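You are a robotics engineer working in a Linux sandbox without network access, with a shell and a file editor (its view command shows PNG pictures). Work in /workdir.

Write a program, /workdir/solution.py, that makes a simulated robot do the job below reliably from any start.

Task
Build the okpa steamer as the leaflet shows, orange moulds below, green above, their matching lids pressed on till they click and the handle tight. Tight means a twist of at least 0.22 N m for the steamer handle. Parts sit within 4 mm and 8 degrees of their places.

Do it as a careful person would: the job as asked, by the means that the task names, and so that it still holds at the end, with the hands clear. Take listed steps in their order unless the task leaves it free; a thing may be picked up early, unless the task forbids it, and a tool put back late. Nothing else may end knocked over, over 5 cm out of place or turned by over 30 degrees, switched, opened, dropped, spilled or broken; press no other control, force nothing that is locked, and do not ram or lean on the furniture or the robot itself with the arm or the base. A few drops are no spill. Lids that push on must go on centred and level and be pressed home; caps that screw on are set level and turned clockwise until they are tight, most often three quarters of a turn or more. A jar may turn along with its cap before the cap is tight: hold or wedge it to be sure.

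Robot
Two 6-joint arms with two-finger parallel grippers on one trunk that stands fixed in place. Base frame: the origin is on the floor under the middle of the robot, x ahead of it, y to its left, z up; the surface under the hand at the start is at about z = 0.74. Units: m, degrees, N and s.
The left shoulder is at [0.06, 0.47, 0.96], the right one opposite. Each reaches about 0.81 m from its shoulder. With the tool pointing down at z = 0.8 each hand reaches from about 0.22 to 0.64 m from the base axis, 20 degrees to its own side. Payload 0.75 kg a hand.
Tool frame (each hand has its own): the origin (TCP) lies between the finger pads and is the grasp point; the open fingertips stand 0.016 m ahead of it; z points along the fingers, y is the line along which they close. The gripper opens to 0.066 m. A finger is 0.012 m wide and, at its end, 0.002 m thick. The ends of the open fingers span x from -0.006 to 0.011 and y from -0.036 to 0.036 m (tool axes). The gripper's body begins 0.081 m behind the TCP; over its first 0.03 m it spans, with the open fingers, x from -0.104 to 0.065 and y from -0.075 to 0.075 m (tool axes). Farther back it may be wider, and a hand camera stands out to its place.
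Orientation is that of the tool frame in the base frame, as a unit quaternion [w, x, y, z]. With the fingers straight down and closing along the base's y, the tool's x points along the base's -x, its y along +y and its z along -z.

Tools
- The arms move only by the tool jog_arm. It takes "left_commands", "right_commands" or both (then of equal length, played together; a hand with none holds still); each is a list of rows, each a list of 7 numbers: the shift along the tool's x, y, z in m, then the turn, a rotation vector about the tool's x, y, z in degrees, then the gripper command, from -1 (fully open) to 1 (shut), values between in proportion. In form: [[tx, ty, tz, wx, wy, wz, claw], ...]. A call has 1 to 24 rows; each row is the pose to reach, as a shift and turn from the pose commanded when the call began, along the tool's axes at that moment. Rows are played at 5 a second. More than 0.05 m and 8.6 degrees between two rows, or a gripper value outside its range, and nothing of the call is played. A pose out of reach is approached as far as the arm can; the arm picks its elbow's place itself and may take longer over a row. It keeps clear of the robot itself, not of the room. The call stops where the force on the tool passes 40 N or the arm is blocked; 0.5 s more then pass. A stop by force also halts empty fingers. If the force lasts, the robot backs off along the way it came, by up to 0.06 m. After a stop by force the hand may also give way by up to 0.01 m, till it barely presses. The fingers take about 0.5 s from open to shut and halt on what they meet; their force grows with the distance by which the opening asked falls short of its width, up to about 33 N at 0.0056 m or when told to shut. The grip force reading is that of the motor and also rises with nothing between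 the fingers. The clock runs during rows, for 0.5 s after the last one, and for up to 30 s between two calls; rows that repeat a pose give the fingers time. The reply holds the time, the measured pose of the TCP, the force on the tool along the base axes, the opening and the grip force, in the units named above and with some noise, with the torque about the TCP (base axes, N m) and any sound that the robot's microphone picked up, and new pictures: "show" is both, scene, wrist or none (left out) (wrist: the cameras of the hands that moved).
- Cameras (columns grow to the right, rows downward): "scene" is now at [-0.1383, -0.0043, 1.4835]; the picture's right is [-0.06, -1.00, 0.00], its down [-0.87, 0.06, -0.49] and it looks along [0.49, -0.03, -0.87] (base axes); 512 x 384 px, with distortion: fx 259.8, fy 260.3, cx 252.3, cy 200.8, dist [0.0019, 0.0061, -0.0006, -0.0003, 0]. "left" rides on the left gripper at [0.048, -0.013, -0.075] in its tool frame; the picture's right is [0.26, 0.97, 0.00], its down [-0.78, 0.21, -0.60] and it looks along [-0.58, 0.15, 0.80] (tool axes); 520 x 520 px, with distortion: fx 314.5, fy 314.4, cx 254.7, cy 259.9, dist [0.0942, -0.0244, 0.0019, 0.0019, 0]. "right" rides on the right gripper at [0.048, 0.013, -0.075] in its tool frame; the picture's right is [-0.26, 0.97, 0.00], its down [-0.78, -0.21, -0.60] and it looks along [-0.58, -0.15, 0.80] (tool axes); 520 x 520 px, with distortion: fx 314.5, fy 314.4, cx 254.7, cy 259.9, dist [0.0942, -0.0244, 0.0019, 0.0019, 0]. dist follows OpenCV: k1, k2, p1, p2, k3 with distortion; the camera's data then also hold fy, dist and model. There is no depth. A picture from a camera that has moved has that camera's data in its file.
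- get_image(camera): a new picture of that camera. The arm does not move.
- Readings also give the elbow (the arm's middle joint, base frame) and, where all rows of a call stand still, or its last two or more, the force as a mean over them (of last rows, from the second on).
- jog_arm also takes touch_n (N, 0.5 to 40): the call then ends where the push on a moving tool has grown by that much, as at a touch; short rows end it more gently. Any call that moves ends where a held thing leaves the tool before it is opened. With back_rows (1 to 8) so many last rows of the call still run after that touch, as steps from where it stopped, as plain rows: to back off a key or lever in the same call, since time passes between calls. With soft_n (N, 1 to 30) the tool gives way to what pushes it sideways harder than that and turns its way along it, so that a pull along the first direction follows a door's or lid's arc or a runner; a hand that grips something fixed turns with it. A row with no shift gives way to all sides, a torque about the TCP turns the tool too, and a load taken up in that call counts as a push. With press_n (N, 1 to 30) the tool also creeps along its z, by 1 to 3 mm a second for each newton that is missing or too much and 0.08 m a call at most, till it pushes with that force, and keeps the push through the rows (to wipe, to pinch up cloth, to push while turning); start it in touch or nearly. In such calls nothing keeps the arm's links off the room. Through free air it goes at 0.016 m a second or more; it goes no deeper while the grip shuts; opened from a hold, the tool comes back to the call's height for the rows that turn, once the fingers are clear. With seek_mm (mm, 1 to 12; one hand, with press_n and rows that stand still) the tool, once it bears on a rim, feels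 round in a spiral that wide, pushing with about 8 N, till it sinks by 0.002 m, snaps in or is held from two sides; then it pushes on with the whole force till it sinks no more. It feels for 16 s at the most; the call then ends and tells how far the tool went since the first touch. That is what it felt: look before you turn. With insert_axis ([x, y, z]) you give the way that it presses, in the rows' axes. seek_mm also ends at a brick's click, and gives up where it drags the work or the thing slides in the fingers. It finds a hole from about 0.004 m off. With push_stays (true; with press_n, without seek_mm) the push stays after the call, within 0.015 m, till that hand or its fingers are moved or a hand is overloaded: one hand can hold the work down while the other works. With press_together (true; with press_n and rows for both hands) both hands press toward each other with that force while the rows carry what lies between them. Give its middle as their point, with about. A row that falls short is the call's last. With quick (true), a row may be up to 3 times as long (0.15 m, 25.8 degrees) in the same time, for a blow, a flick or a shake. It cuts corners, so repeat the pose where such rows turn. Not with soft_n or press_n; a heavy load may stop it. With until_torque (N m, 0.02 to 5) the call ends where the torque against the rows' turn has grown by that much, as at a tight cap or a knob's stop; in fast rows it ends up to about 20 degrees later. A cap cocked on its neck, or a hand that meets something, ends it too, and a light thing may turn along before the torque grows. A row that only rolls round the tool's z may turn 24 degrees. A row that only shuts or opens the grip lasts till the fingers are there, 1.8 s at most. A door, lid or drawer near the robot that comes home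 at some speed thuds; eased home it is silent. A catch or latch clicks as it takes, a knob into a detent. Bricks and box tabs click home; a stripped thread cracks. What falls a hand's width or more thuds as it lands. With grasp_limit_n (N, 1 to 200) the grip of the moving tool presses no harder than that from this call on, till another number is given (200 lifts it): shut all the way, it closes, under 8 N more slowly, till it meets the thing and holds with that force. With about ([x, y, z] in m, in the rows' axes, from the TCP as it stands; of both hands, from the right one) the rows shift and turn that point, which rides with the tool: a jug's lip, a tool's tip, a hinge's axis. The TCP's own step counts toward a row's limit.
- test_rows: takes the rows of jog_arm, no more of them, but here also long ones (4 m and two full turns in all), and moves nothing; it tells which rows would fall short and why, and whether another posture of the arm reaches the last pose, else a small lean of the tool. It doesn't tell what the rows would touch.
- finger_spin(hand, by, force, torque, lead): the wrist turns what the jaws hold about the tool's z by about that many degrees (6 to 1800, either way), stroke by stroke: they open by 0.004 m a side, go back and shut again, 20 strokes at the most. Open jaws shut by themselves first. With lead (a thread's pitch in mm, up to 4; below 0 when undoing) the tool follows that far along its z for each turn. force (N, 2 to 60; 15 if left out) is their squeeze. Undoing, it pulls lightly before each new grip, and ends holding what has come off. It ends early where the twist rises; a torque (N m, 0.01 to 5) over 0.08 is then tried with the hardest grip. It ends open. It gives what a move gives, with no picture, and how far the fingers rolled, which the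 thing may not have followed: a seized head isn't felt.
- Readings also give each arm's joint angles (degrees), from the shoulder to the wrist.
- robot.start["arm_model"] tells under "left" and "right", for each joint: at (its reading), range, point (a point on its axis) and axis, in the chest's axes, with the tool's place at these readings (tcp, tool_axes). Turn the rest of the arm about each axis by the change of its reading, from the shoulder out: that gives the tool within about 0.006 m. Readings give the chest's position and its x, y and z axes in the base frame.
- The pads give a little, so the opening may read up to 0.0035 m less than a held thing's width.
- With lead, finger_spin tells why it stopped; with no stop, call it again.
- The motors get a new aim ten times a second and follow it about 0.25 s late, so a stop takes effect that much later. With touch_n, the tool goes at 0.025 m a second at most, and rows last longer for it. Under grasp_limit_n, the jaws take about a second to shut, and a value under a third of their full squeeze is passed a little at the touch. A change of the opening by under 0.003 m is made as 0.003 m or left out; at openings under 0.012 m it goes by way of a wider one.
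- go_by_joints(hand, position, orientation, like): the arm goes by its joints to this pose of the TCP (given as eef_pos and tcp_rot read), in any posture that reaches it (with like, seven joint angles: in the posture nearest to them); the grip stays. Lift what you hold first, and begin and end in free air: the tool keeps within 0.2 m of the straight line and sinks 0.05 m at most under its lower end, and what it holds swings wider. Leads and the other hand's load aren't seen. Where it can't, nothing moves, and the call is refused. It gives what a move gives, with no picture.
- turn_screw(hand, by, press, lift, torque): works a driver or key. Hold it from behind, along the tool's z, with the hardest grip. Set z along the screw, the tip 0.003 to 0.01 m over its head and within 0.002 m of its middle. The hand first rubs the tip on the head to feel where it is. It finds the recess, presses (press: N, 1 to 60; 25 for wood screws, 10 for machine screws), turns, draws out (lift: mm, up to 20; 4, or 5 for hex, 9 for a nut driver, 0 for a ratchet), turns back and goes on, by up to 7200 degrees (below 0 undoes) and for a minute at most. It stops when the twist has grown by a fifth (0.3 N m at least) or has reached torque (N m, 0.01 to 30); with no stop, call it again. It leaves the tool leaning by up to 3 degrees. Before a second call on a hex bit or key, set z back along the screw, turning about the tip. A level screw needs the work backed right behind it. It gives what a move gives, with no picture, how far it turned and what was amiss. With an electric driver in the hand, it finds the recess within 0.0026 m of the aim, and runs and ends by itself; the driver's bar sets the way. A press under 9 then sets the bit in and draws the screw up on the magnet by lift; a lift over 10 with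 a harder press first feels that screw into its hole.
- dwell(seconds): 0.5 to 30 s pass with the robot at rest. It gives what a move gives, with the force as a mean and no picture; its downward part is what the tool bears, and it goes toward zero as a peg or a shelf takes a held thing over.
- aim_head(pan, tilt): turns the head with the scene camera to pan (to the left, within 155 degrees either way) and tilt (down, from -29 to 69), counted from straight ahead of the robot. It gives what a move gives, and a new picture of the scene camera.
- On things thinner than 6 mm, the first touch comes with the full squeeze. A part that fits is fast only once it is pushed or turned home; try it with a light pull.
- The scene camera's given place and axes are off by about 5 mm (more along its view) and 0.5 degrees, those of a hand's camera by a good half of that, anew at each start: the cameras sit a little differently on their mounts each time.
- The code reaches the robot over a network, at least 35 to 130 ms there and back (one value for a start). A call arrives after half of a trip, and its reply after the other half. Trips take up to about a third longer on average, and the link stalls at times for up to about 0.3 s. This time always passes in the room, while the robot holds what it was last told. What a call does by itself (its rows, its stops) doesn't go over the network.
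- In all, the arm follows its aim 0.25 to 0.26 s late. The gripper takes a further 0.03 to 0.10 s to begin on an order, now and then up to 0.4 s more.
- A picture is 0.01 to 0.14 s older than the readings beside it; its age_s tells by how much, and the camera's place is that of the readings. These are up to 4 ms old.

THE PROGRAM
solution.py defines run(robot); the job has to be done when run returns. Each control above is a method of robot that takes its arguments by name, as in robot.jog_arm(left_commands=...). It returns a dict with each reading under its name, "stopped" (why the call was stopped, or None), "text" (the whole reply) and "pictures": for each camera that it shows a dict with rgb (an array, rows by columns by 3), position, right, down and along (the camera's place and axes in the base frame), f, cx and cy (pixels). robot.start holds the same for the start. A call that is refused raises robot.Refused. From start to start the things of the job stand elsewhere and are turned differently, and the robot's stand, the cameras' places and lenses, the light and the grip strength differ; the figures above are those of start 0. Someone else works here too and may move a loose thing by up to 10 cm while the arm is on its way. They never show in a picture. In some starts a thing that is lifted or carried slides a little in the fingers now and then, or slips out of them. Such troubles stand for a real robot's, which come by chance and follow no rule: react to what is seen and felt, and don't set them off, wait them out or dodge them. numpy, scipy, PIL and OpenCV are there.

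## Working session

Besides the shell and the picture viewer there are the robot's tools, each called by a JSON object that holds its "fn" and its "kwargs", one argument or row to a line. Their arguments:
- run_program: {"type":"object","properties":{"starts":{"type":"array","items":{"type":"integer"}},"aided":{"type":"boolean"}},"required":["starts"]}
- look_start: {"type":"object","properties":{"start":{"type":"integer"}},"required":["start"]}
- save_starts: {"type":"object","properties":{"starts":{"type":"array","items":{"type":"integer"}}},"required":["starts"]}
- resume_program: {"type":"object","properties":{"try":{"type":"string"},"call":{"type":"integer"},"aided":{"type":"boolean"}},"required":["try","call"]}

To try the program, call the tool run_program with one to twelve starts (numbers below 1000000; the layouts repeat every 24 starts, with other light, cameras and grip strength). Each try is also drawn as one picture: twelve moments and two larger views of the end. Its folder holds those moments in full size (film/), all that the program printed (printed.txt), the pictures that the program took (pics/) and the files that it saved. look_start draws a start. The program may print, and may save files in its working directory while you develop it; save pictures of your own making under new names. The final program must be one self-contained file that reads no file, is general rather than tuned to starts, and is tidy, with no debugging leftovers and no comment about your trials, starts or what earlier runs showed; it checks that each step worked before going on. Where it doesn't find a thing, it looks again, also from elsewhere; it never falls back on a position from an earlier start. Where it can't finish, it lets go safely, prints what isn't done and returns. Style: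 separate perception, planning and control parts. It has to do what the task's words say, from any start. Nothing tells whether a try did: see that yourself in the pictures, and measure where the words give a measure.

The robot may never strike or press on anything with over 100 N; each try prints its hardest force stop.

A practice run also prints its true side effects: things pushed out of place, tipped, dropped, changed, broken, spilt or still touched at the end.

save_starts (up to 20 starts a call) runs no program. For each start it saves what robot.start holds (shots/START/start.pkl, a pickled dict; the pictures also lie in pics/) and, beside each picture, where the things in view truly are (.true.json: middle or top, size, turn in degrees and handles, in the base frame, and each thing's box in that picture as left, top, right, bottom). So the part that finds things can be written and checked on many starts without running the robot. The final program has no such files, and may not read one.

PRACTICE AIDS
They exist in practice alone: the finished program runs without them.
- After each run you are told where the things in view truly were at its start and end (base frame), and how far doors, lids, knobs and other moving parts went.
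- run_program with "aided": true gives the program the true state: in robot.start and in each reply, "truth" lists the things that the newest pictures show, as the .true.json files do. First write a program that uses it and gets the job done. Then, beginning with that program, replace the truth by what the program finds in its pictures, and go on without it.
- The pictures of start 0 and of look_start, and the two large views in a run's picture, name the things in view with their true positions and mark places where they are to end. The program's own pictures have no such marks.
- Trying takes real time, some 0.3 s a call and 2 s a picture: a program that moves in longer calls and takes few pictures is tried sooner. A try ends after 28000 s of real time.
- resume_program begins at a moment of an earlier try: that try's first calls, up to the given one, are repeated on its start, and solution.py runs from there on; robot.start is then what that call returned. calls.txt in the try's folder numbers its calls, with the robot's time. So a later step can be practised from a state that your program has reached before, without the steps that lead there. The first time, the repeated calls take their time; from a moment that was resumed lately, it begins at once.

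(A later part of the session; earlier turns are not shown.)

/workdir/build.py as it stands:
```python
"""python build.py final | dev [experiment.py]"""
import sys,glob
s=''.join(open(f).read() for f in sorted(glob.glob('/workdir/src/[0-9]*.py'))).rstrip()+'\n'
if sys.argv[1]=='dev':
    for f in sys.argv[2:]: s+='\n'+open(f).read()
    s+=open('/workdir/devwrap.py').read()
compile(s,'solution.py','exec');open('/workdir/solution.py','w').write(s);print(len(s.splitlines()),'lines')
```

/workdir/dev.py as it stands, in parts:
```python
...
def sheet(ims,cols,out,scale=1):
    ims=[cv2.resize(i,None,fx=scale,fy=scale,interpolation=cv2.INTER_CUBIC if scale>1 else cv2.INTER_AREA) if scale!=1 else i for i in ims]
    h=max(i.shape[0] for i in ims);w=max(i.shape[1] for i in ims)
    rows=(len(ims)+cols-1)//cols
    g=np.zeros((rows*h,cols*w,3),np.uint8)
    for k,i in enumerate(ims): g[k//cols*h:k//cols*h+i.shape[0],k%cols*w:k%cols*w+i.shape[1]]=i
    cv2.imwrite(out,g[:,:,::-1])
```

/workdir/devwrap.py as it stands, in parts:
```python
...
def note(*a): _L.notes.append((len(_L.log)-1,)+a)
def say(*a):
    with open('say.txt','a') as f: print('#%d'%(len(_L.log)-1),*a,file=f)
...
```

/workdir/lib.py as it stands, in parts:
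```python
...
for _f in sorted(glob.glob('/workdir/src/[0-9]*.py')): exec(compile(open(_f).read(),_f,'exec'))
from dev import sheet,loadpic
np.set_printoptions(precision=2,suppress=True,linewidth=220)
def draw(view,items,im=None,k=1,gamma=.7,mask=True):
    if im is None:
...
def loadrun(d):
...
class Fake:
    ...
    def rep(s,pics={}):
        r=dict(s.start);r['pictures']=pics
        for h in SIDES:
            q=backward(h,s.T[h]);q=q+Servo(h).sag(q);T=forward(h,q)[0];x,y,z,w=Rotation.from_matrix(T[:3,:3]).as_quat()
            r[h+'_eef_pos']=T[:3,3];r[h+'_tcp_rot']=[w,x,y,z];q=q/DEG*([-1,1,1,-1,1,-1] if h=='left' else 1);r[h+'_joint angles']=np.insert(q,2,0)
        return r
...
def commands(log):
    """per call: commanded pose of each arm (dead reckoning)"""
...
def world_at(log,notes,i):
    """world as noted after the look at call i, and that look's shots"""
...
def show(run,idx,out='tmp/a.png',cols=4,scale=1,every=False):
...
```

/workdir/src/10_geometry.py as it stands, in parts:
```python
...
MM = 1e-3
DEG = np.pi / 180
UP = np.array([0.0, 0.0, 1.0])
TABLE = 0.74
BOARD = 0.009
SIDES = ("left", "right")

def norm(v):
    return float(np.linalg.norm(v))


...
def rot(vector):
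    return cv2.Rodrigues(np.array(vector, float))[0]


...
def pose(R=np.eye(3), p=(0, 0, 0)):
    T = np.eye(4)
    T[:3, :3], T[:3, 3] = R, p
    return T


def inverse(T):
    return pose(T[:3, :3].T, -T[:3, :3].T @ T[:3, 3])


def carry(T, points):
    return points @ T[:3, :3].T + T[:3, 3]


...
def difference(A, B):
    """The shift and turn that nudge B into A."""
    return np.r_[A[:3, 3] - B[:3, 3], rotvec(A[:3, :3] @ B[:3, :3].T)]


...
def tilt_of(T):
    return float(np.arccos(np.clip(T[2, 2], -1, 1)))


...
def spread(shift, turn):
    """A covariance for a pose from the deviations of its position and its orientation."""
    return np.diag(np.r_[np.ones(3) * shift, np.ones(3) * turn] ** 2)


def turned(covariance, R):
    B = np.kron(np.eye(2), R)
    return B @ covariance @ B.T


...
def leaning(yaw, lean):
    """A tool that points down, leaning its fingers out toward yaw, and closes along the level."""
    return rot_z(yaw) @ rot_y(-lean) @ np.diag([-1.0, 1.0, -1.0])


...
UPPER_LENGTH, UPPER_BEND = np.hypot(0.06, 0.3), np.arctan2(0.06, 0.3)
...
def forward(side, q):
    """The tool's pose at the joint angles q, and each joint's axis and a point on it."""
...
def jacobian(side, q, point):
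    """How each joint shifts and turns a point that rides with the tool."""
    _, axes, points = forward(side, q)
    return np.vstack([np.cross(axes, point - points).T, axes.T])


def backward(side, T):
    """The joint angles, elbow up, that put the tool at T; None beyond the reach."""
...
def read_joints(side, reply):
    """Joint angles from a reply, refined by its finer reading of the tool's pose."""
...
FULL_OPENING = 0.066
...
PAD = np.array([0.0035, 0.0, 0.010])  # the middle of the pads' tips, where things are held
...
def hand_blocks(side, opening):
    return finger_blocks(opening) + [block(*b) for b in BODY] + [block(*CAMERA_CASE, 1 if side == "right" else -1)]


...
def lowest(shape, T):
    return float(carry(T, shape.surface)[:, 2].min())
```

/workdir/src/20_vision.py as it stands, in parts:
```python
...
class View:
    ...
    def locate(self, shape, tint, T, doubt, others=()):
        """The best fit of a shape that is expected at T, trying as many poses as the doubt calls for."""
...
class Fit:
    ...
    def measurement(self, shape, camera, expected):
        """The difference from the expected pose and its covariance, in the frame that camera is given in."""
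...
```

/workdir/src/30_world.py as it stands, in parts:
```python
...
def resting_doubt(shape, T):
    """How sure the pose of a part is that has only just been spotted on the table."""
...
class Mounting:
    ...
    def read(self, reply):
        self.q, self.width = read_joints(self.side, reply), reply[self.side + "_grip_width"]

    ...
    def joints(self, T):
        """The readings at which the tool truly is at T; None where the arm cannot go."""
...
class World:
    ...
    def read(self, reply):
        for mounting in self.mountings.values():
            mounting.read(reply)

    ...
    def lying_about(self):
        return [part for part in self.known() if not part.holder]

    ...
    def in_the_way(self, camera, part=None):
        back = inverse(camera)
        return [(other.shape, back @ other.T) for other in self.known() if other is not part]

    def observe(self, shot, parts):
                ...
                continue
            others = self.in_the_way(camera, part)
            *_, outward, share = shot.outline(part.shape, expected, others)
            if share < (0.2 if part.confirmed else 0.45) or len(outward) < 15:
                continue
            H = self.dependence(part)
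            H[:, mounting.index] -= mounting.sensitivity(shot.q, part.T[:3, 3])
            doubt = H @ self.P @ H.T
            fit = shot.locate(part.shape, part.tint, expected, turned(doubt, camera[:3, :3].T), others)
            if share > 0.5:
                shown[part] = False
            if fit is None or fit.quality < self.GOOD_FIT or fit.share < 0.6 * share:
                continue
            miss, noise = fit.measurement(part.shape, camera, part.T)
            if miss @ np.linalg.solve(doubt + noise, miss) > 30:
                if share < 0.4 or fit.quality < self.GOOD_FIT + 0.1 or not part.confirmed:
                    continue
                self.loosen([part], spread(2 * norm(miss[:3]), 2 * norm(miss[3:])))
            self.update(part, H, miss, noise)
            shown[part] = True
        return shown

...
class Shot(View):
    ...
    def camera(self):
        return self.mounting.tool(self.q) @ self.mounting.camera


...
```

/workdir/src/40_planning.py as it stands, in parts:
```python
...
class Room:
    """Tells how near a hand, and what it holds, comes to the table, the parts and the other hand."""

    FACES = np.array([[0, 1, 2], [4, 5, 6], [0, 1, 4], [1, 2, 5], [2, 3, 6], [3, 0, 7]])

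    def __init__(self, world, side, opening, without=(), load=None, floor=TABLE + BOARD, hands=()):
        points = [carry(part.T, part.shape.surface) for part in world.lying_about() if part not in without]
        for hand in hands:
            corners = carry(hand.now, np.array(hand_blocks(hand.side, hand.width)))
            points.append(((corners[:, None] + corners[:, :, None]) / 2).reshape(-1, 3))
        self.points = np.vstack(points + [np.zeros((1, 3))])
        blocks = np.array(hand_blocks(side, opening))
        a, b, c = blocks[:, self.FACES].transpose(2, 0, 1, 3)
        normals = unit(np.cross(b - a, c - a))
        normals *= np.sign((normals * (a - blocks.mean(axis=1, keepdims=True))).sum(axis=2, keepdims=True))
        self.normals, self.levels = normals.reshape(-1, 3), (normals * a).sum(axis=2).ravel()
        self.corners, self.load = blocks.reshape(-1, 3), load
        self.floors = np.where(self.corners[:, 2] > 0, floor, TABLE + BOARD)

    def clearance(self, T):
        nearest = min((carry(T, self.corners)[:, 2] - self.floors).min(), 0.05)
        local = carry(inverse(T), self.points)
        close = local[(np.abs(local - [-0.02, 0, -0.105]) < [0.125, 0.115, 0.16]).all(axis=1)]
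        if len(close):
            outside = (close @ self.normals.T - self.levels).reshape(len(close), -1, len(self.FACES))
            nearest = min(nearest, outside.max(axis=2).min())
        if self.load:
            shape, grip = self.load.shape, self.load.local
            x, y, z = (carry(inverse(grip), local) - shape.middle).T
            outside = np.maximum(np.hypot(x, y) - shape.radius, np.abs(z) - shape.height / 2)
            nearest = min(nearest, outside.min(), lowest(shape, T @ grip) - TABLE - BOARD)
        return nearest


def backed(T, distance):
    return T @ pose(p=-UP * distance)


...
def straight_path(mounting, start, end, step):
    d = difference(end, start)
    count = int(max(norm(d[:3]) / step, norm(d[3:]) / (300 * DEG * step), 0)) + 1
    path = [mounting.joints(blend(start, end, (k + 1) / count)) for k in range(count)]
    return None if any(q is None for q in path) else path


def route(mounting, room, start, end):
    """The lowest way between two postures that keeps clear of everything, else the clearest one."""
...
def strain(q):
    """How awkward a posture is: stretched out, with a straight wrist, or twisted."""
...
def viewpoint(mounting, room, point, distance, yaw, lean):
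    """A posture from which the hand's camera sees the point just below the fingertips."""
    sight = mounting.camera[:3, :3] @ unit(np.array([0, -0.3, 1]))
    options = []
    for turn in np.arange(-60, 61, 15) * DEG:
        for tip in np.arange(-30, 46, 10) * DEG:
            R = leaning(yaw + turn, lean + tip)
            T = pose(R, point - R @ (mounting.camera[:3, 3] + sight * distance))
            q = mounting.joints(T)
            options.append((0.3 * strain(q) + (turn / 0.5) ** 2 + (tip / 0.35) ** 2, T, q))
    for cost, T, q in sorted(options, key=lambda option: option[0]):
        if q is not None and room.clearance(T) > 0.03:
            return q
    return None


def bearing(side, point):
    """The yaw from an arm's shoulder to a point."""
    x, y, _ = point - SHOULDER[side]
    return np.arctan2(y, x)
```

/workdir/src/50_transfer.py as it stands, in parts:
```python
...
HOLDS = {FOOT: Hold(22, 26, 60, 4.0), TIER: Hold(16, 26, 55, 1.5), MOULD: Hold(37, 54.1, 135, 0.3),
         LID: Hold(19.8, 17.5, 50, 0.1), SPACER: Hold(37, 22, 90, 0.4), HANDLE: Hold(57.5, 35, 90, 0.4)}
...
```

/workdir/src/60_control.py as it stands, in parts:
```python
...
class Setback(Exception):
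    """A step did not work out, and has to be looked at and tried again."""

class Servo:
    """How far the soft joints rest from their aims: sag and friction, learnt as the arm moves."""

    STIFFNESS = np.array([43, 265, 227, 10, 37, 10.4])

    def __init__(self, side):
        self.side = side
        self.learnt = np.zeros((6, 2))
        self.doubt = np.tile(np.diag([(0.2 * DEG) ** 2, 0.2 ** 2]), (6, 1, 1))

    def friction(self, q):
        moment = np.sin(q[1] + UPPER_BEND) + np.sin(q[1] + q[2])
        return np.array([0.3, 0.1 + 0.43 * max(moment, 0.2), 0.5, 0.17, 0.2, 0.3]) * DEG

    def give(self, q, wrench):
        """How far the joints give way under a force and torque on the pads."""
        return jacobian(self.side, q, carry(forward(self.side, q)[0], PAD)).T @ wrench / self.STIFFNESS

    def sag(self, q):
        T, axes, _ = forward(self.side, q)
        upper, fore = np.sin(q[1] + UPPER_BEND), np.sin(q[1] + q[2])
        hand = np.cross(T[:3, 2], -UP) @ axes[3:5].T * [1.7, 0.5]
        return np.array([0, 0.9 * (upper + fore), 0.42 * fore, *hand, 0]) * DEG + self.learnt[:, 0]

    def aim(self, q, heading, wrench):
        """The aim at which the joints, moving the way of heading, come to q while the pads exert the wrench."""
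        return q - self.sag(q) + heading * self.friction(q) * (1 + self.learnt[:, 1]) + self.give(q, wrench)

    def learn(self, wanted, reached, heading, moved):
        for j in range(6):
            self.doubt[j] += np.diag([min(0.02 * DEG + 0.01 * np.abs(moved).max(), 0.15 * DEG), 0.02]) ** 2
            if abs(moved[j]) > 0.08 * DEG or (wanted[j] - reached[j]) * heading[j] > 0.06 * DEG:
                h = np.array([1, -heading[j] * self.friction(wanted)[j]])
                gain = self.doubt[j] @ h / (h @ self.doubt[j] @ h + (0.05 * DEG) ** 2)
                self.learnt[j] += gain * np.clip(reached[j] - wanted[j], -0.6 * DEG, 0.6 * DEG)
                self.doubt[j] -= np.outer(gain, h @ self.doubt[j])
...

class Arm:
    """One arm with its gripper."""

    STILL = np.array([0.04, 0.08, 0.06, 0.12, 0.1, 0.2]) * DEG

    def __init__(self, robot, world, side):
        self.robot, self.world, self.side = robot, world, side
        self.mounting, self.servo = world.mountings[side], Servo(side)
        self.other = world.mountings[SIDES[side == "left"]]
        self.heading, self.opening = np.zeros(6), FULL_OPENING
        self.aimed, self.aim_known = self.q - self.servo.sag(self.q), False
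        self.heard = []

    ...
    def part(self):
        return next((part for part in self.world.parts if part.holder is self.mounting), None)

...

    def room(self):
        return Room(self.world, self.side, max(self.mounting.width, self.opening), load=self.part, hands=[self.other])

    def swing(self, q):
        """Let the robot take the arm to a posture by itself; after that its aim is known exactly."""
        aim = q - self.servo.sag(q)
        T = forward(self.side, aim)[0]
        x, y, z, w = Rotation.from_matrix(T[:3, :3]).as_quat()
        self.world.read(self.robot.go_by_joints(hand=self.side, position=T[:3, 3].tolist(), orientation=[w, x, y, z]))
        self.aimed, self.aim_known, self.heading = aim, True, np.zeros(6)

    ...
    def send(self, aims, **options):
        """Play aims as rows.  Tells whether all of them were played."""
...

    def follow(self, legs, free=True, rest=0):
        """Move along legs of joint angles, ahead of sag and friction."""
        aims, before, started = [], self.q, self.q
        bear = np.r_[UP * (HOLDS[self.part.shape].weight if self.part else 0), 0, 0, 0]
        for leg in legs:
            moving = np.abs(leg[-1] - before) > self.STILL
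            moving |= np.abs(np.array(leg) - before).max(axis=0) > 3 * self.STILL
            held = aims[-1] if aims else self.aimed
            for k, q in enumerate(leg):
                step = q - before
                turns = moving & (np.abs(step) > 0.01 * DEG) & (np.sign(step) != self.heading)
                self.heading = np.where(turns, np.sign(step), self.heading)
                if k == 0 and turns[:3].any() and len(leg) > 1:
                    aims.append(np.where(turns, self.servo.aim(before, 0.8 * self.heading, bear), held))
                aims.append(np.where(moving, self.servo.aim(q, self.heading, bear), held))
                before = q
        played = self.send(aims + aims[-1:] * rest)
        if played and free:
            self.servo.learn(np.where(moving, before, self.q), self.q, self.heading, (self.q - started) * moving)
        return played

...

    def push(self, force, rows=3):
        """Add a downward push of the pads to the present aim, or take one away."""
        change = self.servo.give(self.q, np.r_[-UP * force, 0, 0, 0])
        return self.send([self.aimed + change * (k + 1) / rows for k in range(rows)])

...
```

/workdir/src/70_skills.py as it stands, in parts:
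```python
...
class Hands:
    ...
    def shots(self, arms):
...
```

View /workdir/tmp/a.png

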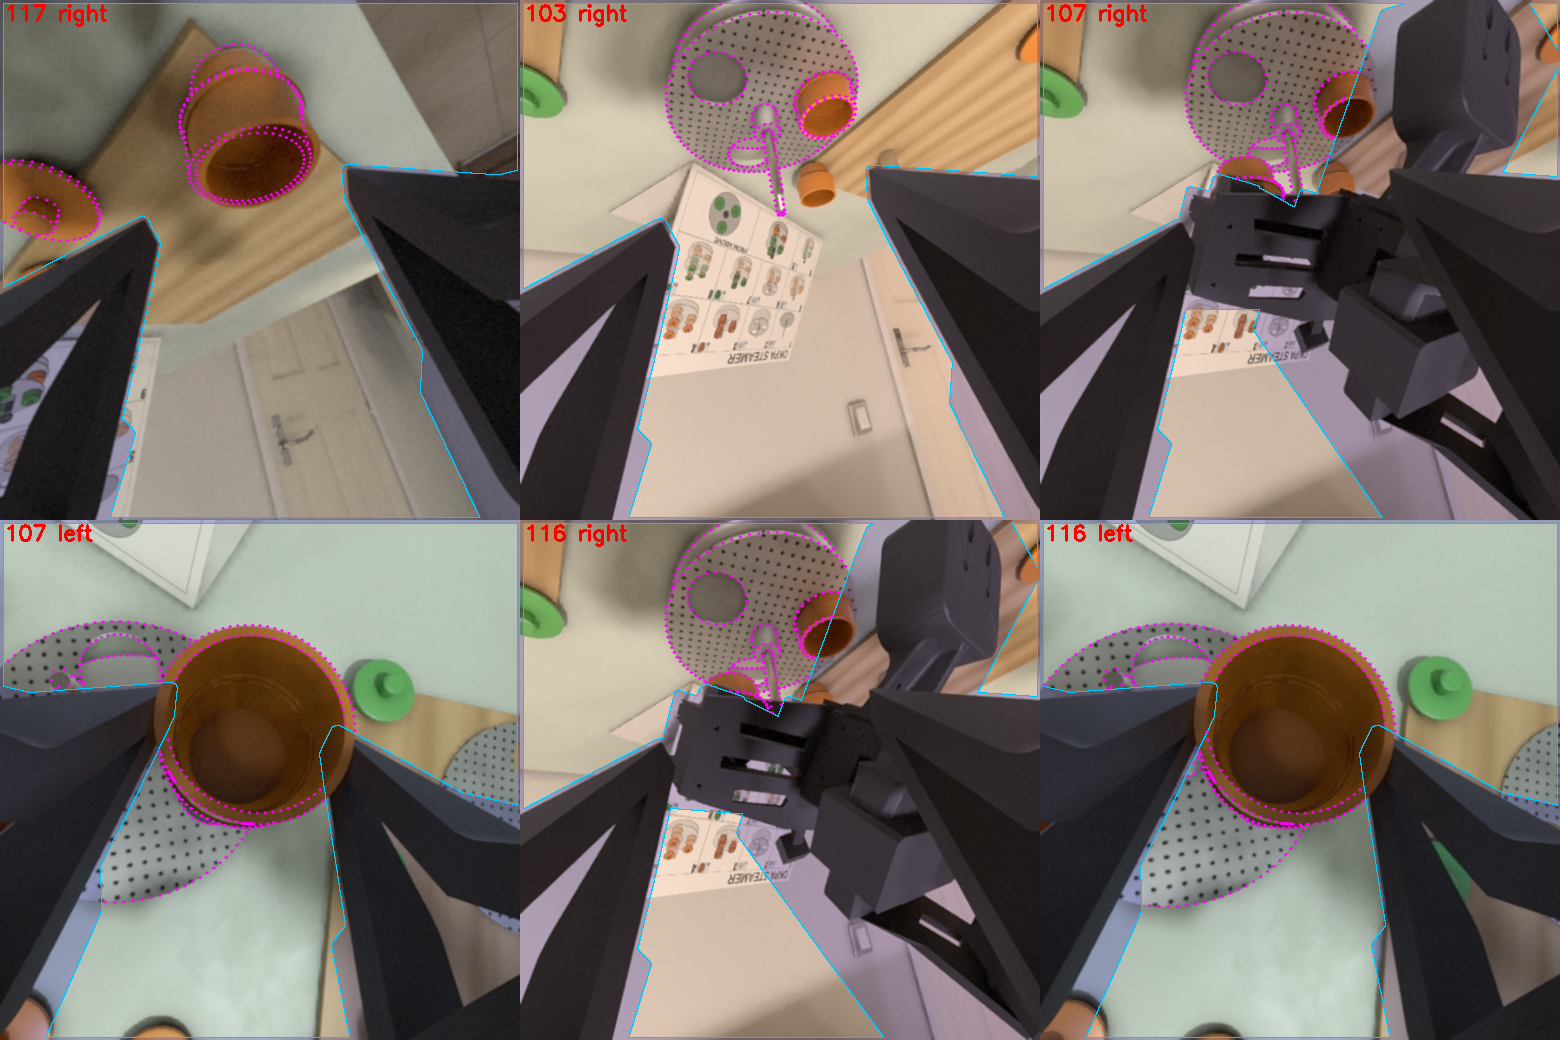

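```bash
cd /workdir; cat > t6.py <<'EOF'
from lib import *
log,notes=loadrun('011_start120');w,shots,parts=world_at(log,notes,117);sh=shots[0];p=parts[0]
print(p.T[:3,3],tilt_of(p.T)/DEG)
T=inverse(sh.camera)@p.T
ims=[]
for d in (spread(.001,1*DEG),spread(.002,3*DEG),spread(.004,8*DEG)):
    f=sh.locate(p.shape,p.tint,T,d,w.in_the_way(sh.camera,p));print(f.quality,f.share,difference(sh.camera@f.T,p.T)/[MM,MM,MM,DEG,DEG,DEG],tilt_of(sh.camera@f.T)/DEG)
    ims.append(draw(sh,[(p.shape,f.T)],k=2)[:520,260:780])
ims.append(np.dstack([np.clip(cv2.resize(sh.tints['orange'],None,fx=2,fy=2)*200,0,255).astype(np.uint8)]*3)[:520,260:780])
sheet(ims,4,'tmp/a.png',.8)
EOF
python t6.py
```

```text
[0.28 0.15 0.75] 8.123195979633076
0.6302925819937022 1.0 [ 1.11 -0.26  2.36 -2.18 -5.81  0.44] 2.810455590617714
0.6388875766789409 1.0 [ 1.17 -0.38  2.42 -2.49 -6.02 -1.78] 2.7328046022141814
0.7486764685691976 1.0 [ 1.87 -0.56  2.62 -0.68 -8.36  0.37] 0.28485992322541515
```

View /workdir/tmp/a.png

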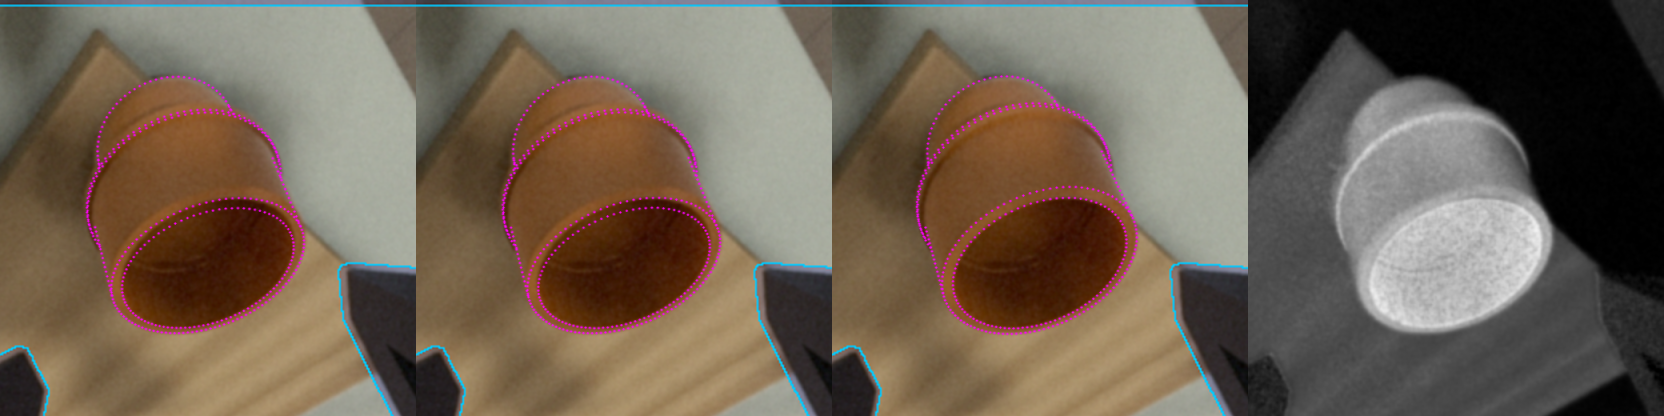

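```bash
cd /workdir; cat > t6.py <<'EOF'
from lib import *
log,notes=loadrun(sys.argv[1]);C=commands(log);s=sys.argv[2];sv=Servo(s)
np.set_printoptions(formatter={'float':lambda x:'%5.2f'%x})
for i in range(int(sys.argv[3]),int(sys.argv[4])):
    n,k,r=log[i]
    if n!='jog_arm' or s+'_commands' not in k: continue
    q=read_joints(s,r);q0=read_joints(s,log[i-1][2]);a=backward(s,C[i][s]);a0=backward(s,C[i-1][s])
    print(i,'%2d'%len(k[s+'_commands']),'daim',(a-a0)/DEG,'dq',(q-q0)/DEG,'q-aim-sag',(q-a-sv.sag(q))/DEG)
print(q/DEG,sv.friction(q)/DEG)
EOF
python t6.py 011_start120 left 57 108
```

```text
57 24 daim [-11.93 -6.99 -19.85 -20.63 -4.94 80.17] dq [-11.61 -8.34 -18.85 -20.42 -4.84 80.09] q-aim-sag [ 0.20 -1.00  0.73  0.24 -0.15 -0.23]
58 15 daim [-9.25  3.66  1.51 -17.31 -26.60 54.45] dq [-9.22  3.97 -0.10 -17.22 -25.49 54.48] q-aim-sag [ 0.24 -0.72 -0.88 -0.12  0.78 -0.19]
59  1 daim [ 0.00  0.00  0.00  0.00  0.00  0.00] dq [-0.02  0.00  0.21 -0.06 -0.20  0.02] q-aim-sag [ 0.21 -0.72 -0.67 -0.18  0.58 -0.17]
60  8 daim [-0.14  0.76  2.69  1.38 -4.01 -1.28] dq [-0.01  0.75  2.73  0.81 -4.20 -0.51] q-aim-sag [ 0.35 -0.73 -0.62 -0.72  0.39  0.59]
61  2 daim [-0.14  0.00 -1.24  0.46  0.57 -0.18] dq [-0.10  0.03 -0.24  0.90  0.50 -0.40] q-aim-sag [ 0.39 -0.70  0.37 -0.27  0.31  0.37]
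62  2 daim [-0.03  0.00  0.00 -0.32 -0.35  0.00] dq [-0.14  0.00 -0.06 -0.02 -0.32 -0.19] q-aim-sag [ 0.28 -0.70  0.31  0.03  0.33  0.18]
63  2 daim [ 0.40  0.00  1.11  0.00  0.32  0.70] dq [ 0.01 -0.00  0.56 -0.45 -0.07  0.72] q-aim-sag [-0.11 -0.70 -0.24 -0.43 -0.06  0.19]
64  1 daim [ 0.00  0.00  0.00  0.00  0.00  0.00] dq [-0.00  0.01  0.03  0.00 -0.00  0.00] q-aim-sag [-0.11 -0.69 -0.21 -0.43 -0.06  0.19]
65  4 daim [ 0.06  0.14 -1.36  0.34  0.07 -0.66] dq [ 0.03  0.07 -0.75  0.05  0.34 -0.06] q-aim-sag [-0.14 -0.77  0.40 -0.72  0.20  0.79]
66  2 daim [ 0.00  0.00  0.95  0.22 -0.33 -0.13] dq [ 0.04  0.06  0.09  0.64 -0.28 -0.72] q-aim-sag [-0.10 -0.71 -0.47 -0.28  0.25  0.20]
67  2 daim [ 0.00  0.00  0.00 -0.44  0.32  0.68] dq [-0.01  0.02  0.20 -0.26 -0.03  0.10] q-aim-sag [-0.11 -0.69 -0.27 -0.12 -0.10 -0.39]
68  1 daim [ 0.00  0.00  0.00  0.00  0.00  0.00] dq [ 0.01  0.01  0.02  0.00 -0.00  0.00] q-aim-sag [-0.11 -0.68 -0.25 -0.11 -0.10 -0.39]
69  2 daim [ 0.00 -0.00 -0.95  0.47  0.05  0.14] dq [-0.02  0.03 -0.34  0.56  0.48  0.49] q-aim-sag [-0.13 -0.66  0.35 -0.01  0.33 -0.04]
70  2 daim [ 0.00  0.00  0.92 -0.44 -0.37  0.00] dq [ 0.05  0.01  0.22 -0.35 -0.50 -0.00] q-aim-sag [-0.08 -0.64 -0.34  0.08  0.20 -0.04]
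71  1 daim [ 0.00  0.00  0.00  0.00  0.00  0.00] dq [ 0.00 -0.01  0.09  0.00 -0.09  0.00] q-aim-sag [-0.08 -0.66 -0.25  0.08  0.10 -0.04]
72  5 daim [ 0.00  0.75  1.25  0.00 -1.96  0.00] dq [ 0.01  0.67  0.91 -0.09 -1.70  0.07] q-aim-sag [-0.06 -0.74 -0.59 -0.01  0.36  0.03]
73 24 daim [ 0.00  8.84  5.49 -1.53 -14.24  1.87] dq [ 0.01  8.58  5.60 -1.98 -14.62  2.34] q-aim-sag [-0.05 -1.00 -0.43 -0.45 -0.03  0.49]
74  3 daim [ 0.00  0.28  0.19  0.12  0.35  0.00] dq [ 0.02  0.10  0.24 -0.01 -0.18  0.08] q-aim-sag [-0.03 -1.18 -0.39 -0.58 -0.55  0.57]
75  1 daim [ 0.00  0.00  0.00  0.00  0.00  0.00] dq [ 0.00  0.01  0.01 -0.01  0.03 -0.00] q-aim-sag [-0.03 -1.17 -0.38 -0.59 -0.52  0.57]
76  3 daim [ 0.00 -0.28 -0.19 -0.12 -0.35 -0.00] dq [-0.07 -0.00  0.00  0.64  0.17 -0.88] q-aim-sag [-0.09 -0.89 -0.19  0.17  0.00 -0.31]
77  2 daim [ 0.00  0.00  0.00  0.00  0.00  0.00] dq [ 0.04  0.10 -0.05 -0.61  0.10  0.30] q-aim-sag [-0.06 -0.80 -0.23 -0.44  0.10 -0.00]
78  9 daim [ 0.33 -12.69 12.09 -0.82 -0.05  0.78] dq [ 0.22 -11.19 11.79 -0.55 -0.22  0.77] q-aim-sag [-0.17  0.80 -0.52 -0.17 -0.07 -0.01]
79  1 daim [ 0.00  0.00  0.00  0.00  0.00  0.00] dq [ 0.00 -0.03  0.07 -0.00 -0.02  0.00] q-aim-sag [-0.16  0.77 -0.46 -0.17 -0.09 -0.01]
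80 24 daim [10.48 -30.00 44.08  3.50  2.06 -3.90] dq [10.57 -30.91 44.10  3.33  2.14 -3.40] q-aim-sag [-0.08  0.37 -0.39 -0.31  0.11  0.49]
81  7 daim [ 3.06 -8.70 12.84  0.95  0.61 -0.98] dq [ 3.00 -8.81 12.72  1.12  0.47 -1.27] q-aim-sag [-0.14  0.44 -0.49 -0.12  0.01  0.20]
82  1 daim [ 0.00  0.00  0.00  0.00  0.00  0.00] dq [ 0.02 -0.09  0.07 -0.01 -0.00  0.01] q-aim-sag [-0.12  0.35 -0.42 -0.13  0.00  0.21]
83  8 daim [-0.78 10.48 -1.03  0.00 -9.55 -0.53] dq [-0.27  9.57 -0.05 -0.13 -9.52 -0.44] q-aim-sag [ 0.39 -0.59  0.61 -0.24  0.03  0.29]
84  5 daim [-0.14  2.60 -0.58  0.00 -2.05 -0.00] dq [-0.02  2.63 -0.70 -0.27 -2.02  0.12] q-aim-sag [ 0.52 -0.58  0.51 -0.51  0.06  0.41]
85  2 daim [ 0.00  0.00  0.00  0.00  0.00  0.00] dq [-0.19  0.12 -0.12 -0.05 -0.25  0.27] q-aim-sag [ 0.32 -0.47  0.38 -0.56 -0.18  0.68]
86  6 daim [ 0.00 -7.06 -1.48  0.13  7.34 -0.20] dq [-0.07 -6.19 -1.20  0.40  7.31 -0.60] q-aim-sag [ 0.26  0.40  0.62 -0.29 -0.21  0.29]
87  1 daim [ 0.00  0.00  0.00  0.00  0.00  0.00] dq [-0.01 -0.01 -0.06 -0.00  0.10 -0.00] q-aim-sag [ 0.25  0.39  0.56 -0.30 -0.11  0.28]
89 24 daim [-10.12 26.20 -46.11  2.07 20.90 -8.26] dq [-10.09 25.46 -46.04  2.35 21.12 -8.24] q-aim-sag [ 0.28 -0.91  0.53  0.01  0.07  0.30]
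90 14 daim [-6.03 15.44 -28.04  1.37 12.75 -5.03] dq [-6.07 15.36 -27.64  1.42 12.58 -5.25] q-aim-sag [ 0.24 -1.21  0.90  0.09 -0.10  0.08]
91  1 daim [ 0.00  0.00  0.00  0.00  0.00  0.00] dq [-0.01  0.04 -0.06  0.03 -0.02 -0.01] q-aim-sag [ 0.23 -1.17  0.84  0.11 -0.11  0.07]
92  8 daim [ 0.72  1.22  1.77 -0.72 -2.53  1.14] dq [ 0.17  1.55  0.33 -0.48 -2.03  0.81] q-aim-sag [-0.32 -0.84 -0.60  0.34  0.39 -0.27]
93  2 daim [ 0.11 -1.94  0.45 -0.00 -0.20  0.00] dq [ 0.24 -0.30  0.65 -0.40 -0.61  0.30] q-aim-sag [-0.20  0.80 -0.40 -0.07 -0.02  0.03]
94  2 daim [-0.51 -0.00  0.00  0.25  0.36 -0.60] dq [-0.01 -0.12  0.18  0.35  0.48  0.03] q-aim-sag [ 0.30  0.69 -0.21  0.03  0.10  0.66]
95  2 daim [-0.04  0.00 -1.10  0.00 -0.26 -0.29] dq [-0.02 -0.04 -0.30 -0.12 -0.21 -0.52] q-aim-sag [ 0.32  0.64  0.59 -0.09  0.15  0.43]
96  1 daim [ 0.00  0.00  0.00  0.00  0.00  0.00] dq [ 0.02 -0.01 -0.11 -0.09  0.02  0.03] q-aim-sag [ 0.35  0.63  0.49 -0.18  0.16  0.46]
97  2 daim [ 0.00  1.74  1.03 -0.00  0.27  0.97] dq [-0.07  0.04  0.72  0.11 -0.18  0.48] q-aim-sag [ 0.28 -1.06  0.18 -0.07 -0.28 -0.03]
98  2 daim [ 0.57  0.07 -1.19  0.00  0.14 -0.00] dq [ 0.20  0.39 -1.37 -0.14  1.00  0.23] q-aim-sag [-0.09 -0.75 -0.00 -0.21  0.58  0.20]
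99  2 daim [-0.55 -1.88  1.02  0.00 -0.45 -0.61] dq [-0.25 -0.34  0.40  0.21 -0.65 -0.25] q-aim-sag [ 0.21  0.79 -0.62  0.01  0.38  0.56]
100  4 daim [ 0.50 -0.00  0.19 -0.51  0.00  0.00] dq [ 0.05 -0.29  0.80 -0.50 -0.66 -0.26] q-aim-sag [-0.24  0.51 -0.02 -0.00 -0.28  0.31]
101  1 daim [ 0.00  0.00  0.00  0.00  0.00  0.00] dq [-0.00 -0.01 -0.00 -0.00  0.01 -0.00] q-aim-sag [-0.24  0.50 -0.02 -0.00 -0.28  0.31]
102  2 daim [ 0.08  1.74 -0.96  0.31  0.18  0.79] dq [ 0.13  0.26 -0.45  0.02  0.49  0.09] q-aim-sag [-0.20 -0.98  0.50 -0.30  0.04 -0.39]
103  1 daim [ 0.00  0.00  0.00  0.00  0.00  0.00] dq [ 0.01 -0.02  0.01 -0.01 -0.04  0.01] q-aim-sag [-0.18 -0.99  0.51 -0.31 -0.01 -0.39]
104  7 daim [ 0.00  1.12  1.26 -0.00 -1.73  0.39] dq [ 0.08  0.94  0.73 -0.03 -1.85  0.55] q-aim-sag [-0.10 -1.17 -0.02 -0.34 -0.13 -0.22]
105  6 daim [-0.42  1.20  0.50  0.07 -1.70 -0.00] dq [-0.07  1.19  0.36  0.14 -1.55  0.22] q-aim-sag [ 0.25 -1.18 -0.17 -0.27  0.02 -0.00]
106  3 daim [ 0.00  0.26  0.16  0.00  0.14  0.00] dq [-0.06  0.16  0.07  0.28  0.06  0.01] q-aim-sag [ 0.19 -1.27 -0.26  0.02 -0.05  0.00]
107  1 daim [ 0.00  0.00  0.00  0.00  0.00  0.00] dq [-0.01  0.01 -0.00  0.02 -0.00  0.05] q-aim-sag [ 0.19 -1.26 -0.26  0.04 -0.06  0.05]
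[-53.42 50.28 61.48  0.40 55.26 -10.68] [ 0.30  0.88  0.50  0.17  0.20  0.30]
```

```bash
cd /workdir; cat > t6.py <<'EOF'
from lib import *
np.set_printoptions(formatter={'float':lambda x:'%5.2f'%x})
R=[]
for run in ['011_start120','011_start121','011_start123']+['010_start%d'%s for s in (96,98,99,101,102,103,104,105,106,107)]:
    log,notes=loadrun(run);C=commands(log)
    for i in range(4,min(len(log),105)):
        n,k,r=log[i]
        for s in SIDES:
            if n!='jog_arm' or s+'_commands' not in k or C[i][s] is None: continue
            rows=np.array(k[s+'_commands']);sv=Servo(s)
            if len(rows)<5: continue
            q=read_joints(s,r);a=backward(s,C[i][s]);A=[backward(s,C[i-1][s]@pose(rot(x[3:6]*DEG),x[:3])) for x in rows[-5:]]
            if any(x is None for x in A): continue
            v=(A[-1]-A[0])/DEG;R.append((run,s,q,(q-a-sv.sag(q))/DEG,v,sv.friction(q)/DEG,norm(rows[-1]-rows[-2])<1e-9))
q,e,v,f=[np.array([r[j] for r in R]) for j in (2,3,4,5)];rest=np.array([r[6] for r in R]);print(len(R),rest.mean())
ok=np.abs(e).max(1)<2;q,e,v,f,rest=q[ok],e[ok],v[ok],f[ok],rest[ok]
res=np.zeros_like(e)
for j in range(6):
    m=np.abs(v[:,j])>1.0
    A=np.column_stack([np.sign(v[:,j])*f[:,j],np.ones(len(e)),v/10,v/10*rest[:,None]]);x=np.linalg.lstsq(A[m],e[m,j],rcond=None)[0];res[:,j]=(e[:,j]-A@x)*m
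    print(j,m.sum(),x,'res',res[m,j].std().round(2),'rest',res[m&rest,j].std().round(2))
print(np.corrcoef(res.T))
d=np.array([jacobian('left',a,forward('left',a)[0][:3,3])@b*DEG for a,b in zip(q,res)]);print((d/[MM,MM,MM,DEG,DEG,DEG]).std(0))
d=np.array([jacobian('left',a,forward('left',a)[0][:3,3])@b*DEG for a,b in zip(q,np.column_stack([np.random.permutation(c) for c in res.T]))]);print('shuffled',(d/[MM,MM,MM,DEG,DEG,DEG]).std(0))
EOF
python t6.py
```

```text
404 0.5222772277227723
0 316 [-1.03  0.02  0.08 -0.20 -0.11 -0.02  0.00 -0.01  0.00  0.08 -0.01  0.05 -0.06  0.01] res 0.13 rest 0.14
1 329 [-0.94 -0.23  0.05 -0.19 -0.10  0.03 -0.11 -0.01  0.12  0.25  0.10  0.10 -0.06 -0.00] res 0.15 rest 0.16
2 337 [-0.89  0.11 -0.04  0.05 -0.14 -0.02  0.02  0.01 -0.24  0.02  0.16 -0.01  0.07  0.07] res 0.23 rest 0.25
3 173 [-0.97  0.03 -0.20  0.15  0.01  0.11  0.03  0.00  0.43  0.26  0.32 -0.13  0.08 -0.21] res 0.22 rest 0.17
4 293 [-0.48  0.06  0.01  0.09  0.05  0.04 -0.15 -0.02  0.16 -0.17 -0.18 -0.09 -0.01 -0.03] res 0.2 rest 0.21
5 309 [-0.92  0.01  0.01  0.03  0.06  0.00 -0.13 -0.12 -0.10 -0.04  0.01  0.07  0.18  0.06] res 0.21 rest 0.22
[[ 1.00 -0.06  0.00 -0.18 -0.02  0.44]
 [-0.06  1.00 -0.67 -0.10  0.39 -0.07]
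 [ 0.00 -0.67  1.00  0.08 -0.65  0.05]
 [-0.18 -0.10  0.08  1.00 -0.05 -0.20]
 [-0.02  0.39 -0.65 -0.05  1.00 -0.09]
 [ 0.44 -0.07  0.05 -0.20 -0.09  1.00]]
[ 0.71  0.79  0.84  0.14  0.15  0.16]
shuffled [ 1.10  1.07  1.48  0.21  0.27  0.22]
```

```bash
cd /workdir; cat >> t6.py <<'EOF'
E=e+np.array([Servo('left').sag(x) for x in q])/DEG
up,fo=np.sin(q[:,1]+UPPER_BEND),np.sin(q[:,1]+q[:,2])
G=np.array([np.cross(forward('left',x)[0][:3,2],-UP)@forward('left',x)[1].T for x in q]);Gx=np.array([np.cross(forward('left',x)[0][:3,0],-UP)@forward('left',x)[1].T for x in q])
who=np.array([r[0]+r[1] for r in R])[ok];h=np.sign(v);one=np.ones(len(q))
for j,cols in enumerate([[h[:,0]],[up+fo,G[:,1],h[:,1],h[:,1]*np.maximum(up+fo,.2)],[fo,G[:,2],h[:,2],h[:,2]*fo],[G[:,3],h[:,3]],[G[:,4],h[:,4]],[Gx[:,5],h[:,5]]]):
    m=np.abs(v[:,j])>.7;A=np.column_stack(cols);x=np.linalg.lstsq(A[m],E[m,j],rcond=None)[0];r=E[:,j]-A@x
    ks=[k for k in np.unique(who) if (m&(who==k)).sum()>7]
    print(j,x,'res',r[m].std().round(2),'per-arm off',np.std([r[m&(who==k)].mean() for k in ks]).round(2),'band',np.std([(r*h[:,j])[m&(who==k)].mean() for k in ks]).round(2))
EOF
python t6.py | tail -6
```

```text
0 [-0.28] res 0.14 per-arm off 0.04 band 0.05
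1 [ 0.75  0.19  0.09 -0.52] res 0.16 per-arm off 0.04 band 0.04
2 [ 0.53  0.06 -0.41 -0.10] res 0.23 per-arm off 0.08 band 0.07
3 [ 0.57 -0.14] res 0.16 per-arm off 0.06 band 0.05
4 [ 0.41 -0.14] res 0.21 per-arm off 0.07 band 0.06
5 [-0.55 -0.35] res 0.23 per-arm off 0.07 band 0.06
```

```bash
cd /workdir
python - <<'EOF'
s=open('src/60_control.py').read()
a=s.index("class Servo:");b=s.index("class Arm:")
s=s[:a]+'''class Servo:
    """How far the soft joints of an arm rest from their aims, through sag, friction and loads."""

    STIFFNESS = np.array([43, 265, 227, 10, 37, 10.4])

    def __init__(self, side):
        self.side = side

    def give(self, q, force):
        """How far the joints give way while the pads exert this force."""
        return jacobian(self.side, q, carry(forward(self.side, q)[0], PAD))[:3].T @ force / self.STIFFNESS

    def slack(self, q):
        """The sag of each joint, and the half width of the band in which friction holds it."""
        T, axes, _ = forward(self.side, q)
        fore = np.sin(q[1] + q[2])
        both = fore + np.sin(q[1] + UPPER_BEND)
        along, across = np.cross(T[:3, 2], -UP) @ axes.T, np.cross(T[:3, 0], -UP) @ axes.T
        sag = np.array([0, 0.75 * both, 0.53 * fore, 0, 0, -0.55 * across[5]]) + along * [0, 0.19, 0.06, 0.57, 0.41, 0]
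        return sag * DEG, np.array([0.28, max(0.52 * both - 0.09, 0.15), 0.41 + 0.1 * fore, 0.14, 0.14, 0.35]) * DEG

    def aim(self, q, heading=0, weight=0):
        """The aim at which the joints come to q, moving the way of heading and bearing a weight."""
        sag, band = self.slack(q)
        return q - sag + heading * band + self.give(q, UP * weight)


'''+s[b:]
s=s.replace("STILL = np.array([0.04, 0.08, 0.06, 0.12, 0.1, 0.2]) * DEG","STILL = np.array([0.05, 0.07, 0.08, 0.2, 0.15, 0.4]) * DEG")
s=s.replace("self.heading, self.opening = np.zeros(6), FULL_OPENING","self.heading, self.trim, self.opening = np.zeros(6), np.zeros(6), FULL_OPENING")
s=s.replace("self.q - self.servo.sag(self.q), False","self.servo.aim(self.q), False").replace("aim = q - self.servo.sag(q)","aim = self.servo.aim(q)")
s=s.replace('''        return Room(self.world, self.side, max(self.mounting.width, self.opening), load=self.part, hands=[self.other])''','''        return Room(self.world, self.side, max(self.mounting.width, self.opening), load=self.part,
                    other_hand=[self.other.now, *other_hand])''').replace("def room(self):","def room(self, other_hand=()):")
a=s.index("    def follow(");b=s.index("    def push(")
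s=s[:a]+'''    def follow(self, legs, rest=0):
        """Move along legs of joint angles, ahead of sag and friction."""
        aims, before = [], self.q
        weight = HOLDS[self.part.shape].weight if self.part else 0
        for leg in legs:
            moving = np.abs(np.array(leg) - before).max(axis=0) > self.STILL
            self.heading = self.heading * moving
            for k, q in enumerate(leg):
                step = q - before
                turns = moving & (np.abs(step) > 0.005 * DEG) & (np.sign(step) != self.heading)
                self.heading = np.where(turns, np.sign(step), self.heading)
                if k == 0 and turns[:3].any():
                    aims.append(self.servo.aim(before, 0.7 * self.heading, weight) + self.trim)
                aims.append(self.servo.aim(q, self.heading, weight) + self.trim)
                before = q
        if not self.send(aims + aims[-1:] * rest):
            raise Setback("the arm was stopped")
        return before - self.q

    def travel(self, q):
        if q is None:
            raise Setback("the hand cannot reach where it should go")
        self.trim = np.zeros(6)
        self.follow(route(self.mounting, self.room(), self.q, q))

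    def line(self, T, step=0.008, rest=0):
        path = straight_path(self.mounting, self.tool, T, step)
        if path is None:
            raise Setback("the hand cannot go straight to where it should")
        return self.follow([path], rest)

    def settle(self, T, across, upright=1.5 * MM, point=PAD, tries=5):
        """Correct the joints till a point of the tool is where it would be at T."""
        for _ in range(tries):
            off = carry(T, point) - carry(self.tool, point)
            if norm(off[:2]) < across and abs(off[2]) < upright and norm(difference(T, self.tool)[3:]) < DEG:
                return
            self.trim = self.trim + np.clip(0.3 * self.line(T, 0.004, rest=1), -0.15 * DEG, 0.15 * DEG)
            note('settle',self.side,difference(self.tool,T),self.trim.copy())  # dev

'''+s[b:]
s=s.replace("self.servo.give(self.q, np.r_[-UP * force, 0, 0, 0])","self.servo.give(self.q, -UP * force)")
open('src/60_control.py','w').write(s)

s=open('src/40_planning.py').read()
s=s.replace("floor=TABLE + BOARD, hands=()):","floor=TABLE + BOARD, other_hand=()):")
a=s.index("        points = [carry(part.T");b=s.index("        blocks = np.array(hand_blocks(side, opening))")
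s=s[:a]+'''        things = np.vstack([carry(part.T, part.shape.surface) for part in world.lying_about() if part not in without]
                           + [np.zeros((1, 3))])
        corners = np.array(hand_blocks(opposite(side), FULL_OPENING))
        hand = np.unique(((corners[:, None] + corners[:, :, None]) / 2).reshape(-1, 3), axis=0)
        self.points = np.vstack([things] + [carry(T, hand) for T in other_hand])
        self.margins = np.where(np.arange(len(self.points)) < len(things), 0, self.BETWEEN_HANDS)
'''+s[b:]
s=s.replace('''[3, 0, 7]])
''','''[3, 0, 7]])
    BETWEEN_HANDS = 0.025
''')
a=s.index("        close = local[");b=s.index("def backed")
s=s[:a]+'''        close = (np.abs(local - [-0.02, 0, -0.105]) - [0.125, 0.115, 0.16]).max(axis=1) < self.margins
        if close.any():
            outside = (local[close] @ self.normals.T - self.levels).reshape(close.sum(), -1, len(self.FACES))
            nearest = min(nearest, (outside.max(axis=2).min(axis=1) - self.margins[close]).min())
        if self.load:
            shape, grip = self.load.shape, self.load.local
            x, y, z = (carry(inverse(grip), local) - shape.middle).T
            outside = np.maximum(np.hypot(x, y) - shape.radius, np.abs(z) - shape.height / 2) - self.margins
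            nearest = min(nearest, outside.min(), lowest(shape, T @ grip) - TABLE - BOARD)
        return nearest


'''+s[b:]
a=s.index("    for turn in np.arange(-60, 61, 15)");b=s.index("def bearing")
s=s[:a]+'''    for turn, tip, farther in itertools.product(np.arange(-60, 61, 15) * DEG, np.arange(-30, 31, 10) * DEG,
                                                (0, 0.04, 0.08, 0.13)):
        R = leaning(yaw + turn, lean + tip)
        T = pose(R, point - R @ (mounting.camera[:3, 3] + sight * (distance + farther)))
        q = mounting.joints(T)
        options.append((0.3 * strain(q) + (turn / 0.5) ** 2 + (tip / 0.35) ** 2 + 8 * farther, T, q))
    for cost, T, q in sorted(options, key=lambda option: option[0]):
        if q is not None and room.clearance(T) > 0.03:
            return q
    return None


'''+s[b:]
open('src/40_planning.py','w').write(s)
s=open('src/10_geometry.py').read()
s=s.replace('''def norm(v):''','''def opposite(side):
    return SIDES[side == "left"]


def norm(v):''')
open('src/10_geometry.py','w').write(s)
s=open('src/60_control.py').read()
s=s.replace('world.mountings[SIDES[side == "left"]]','world.mountings[opposite(side)]')
open('src/60_control.py','w').write(s)

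s=open('src/30_world.py').read()
old=s[s.index("            fit = shot.locate(part.shape, part.tint, expected, turned(doubt"):s.index("            if share > 0.5:\n                shown[part] = False")]
s=s.replace(old,'''            fit = None
            for more in (0, resting_doubt(part.shape, part.T)):
                if fit is None or fit.quality < 0.72 and part.confirmed:
                    new = shot.locate(part.shape, part.tint, expected, turned(doubt + more, camera[:3, :3].T), others)
                    if fit is None or new and new.quality > fit.quality + 0.05:
                        fit = new
''')
s=s.replace('''                if share < 0.4 or fit.quality < self.GOOD_FIT + 0.1 or not part.confirmed:''','''                if share < 0.4 or fit.quality < self.GOOD_FIT + 0.07 or not part.confirmed:''')
s=s.replace('''            miss, noise = fit.measurement(part.shape, camera, part.T)
''','''            miss, noise = fit.measurement(part.shape, camera, part.T)
            note('fit',mounting.side,part.index[0],part.kind,bool(part.holder),fit.quality,share,miss,miss @ np.linalg.solve(doubt + noise, miss))  # dev
''')
open('src/30_world.py','w').write(s)

s=open('build.py').read()
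s=s.replace("if sys.argv[1]=='dev':","if sys.argv[1]=='final': s=''.join(l for l in s.splitlines(True) if not l.rstrip().endswith('# dev'))\nif sys.argv[1]=='dev':")
open('build.py','w').write(s)
s=open('lib.py').read()
s=s.replace("from dev import sheet,loadpic","from dev import sheet,loadpic\ndef note(*a): pass\ndef say(*a): pass").replace("q=q+Servo(h).sag(q)","q=q+Servo(h).slack(q)[0]")
open('lib.py','w').write(s)
EOF
```

```text
(no output)
```

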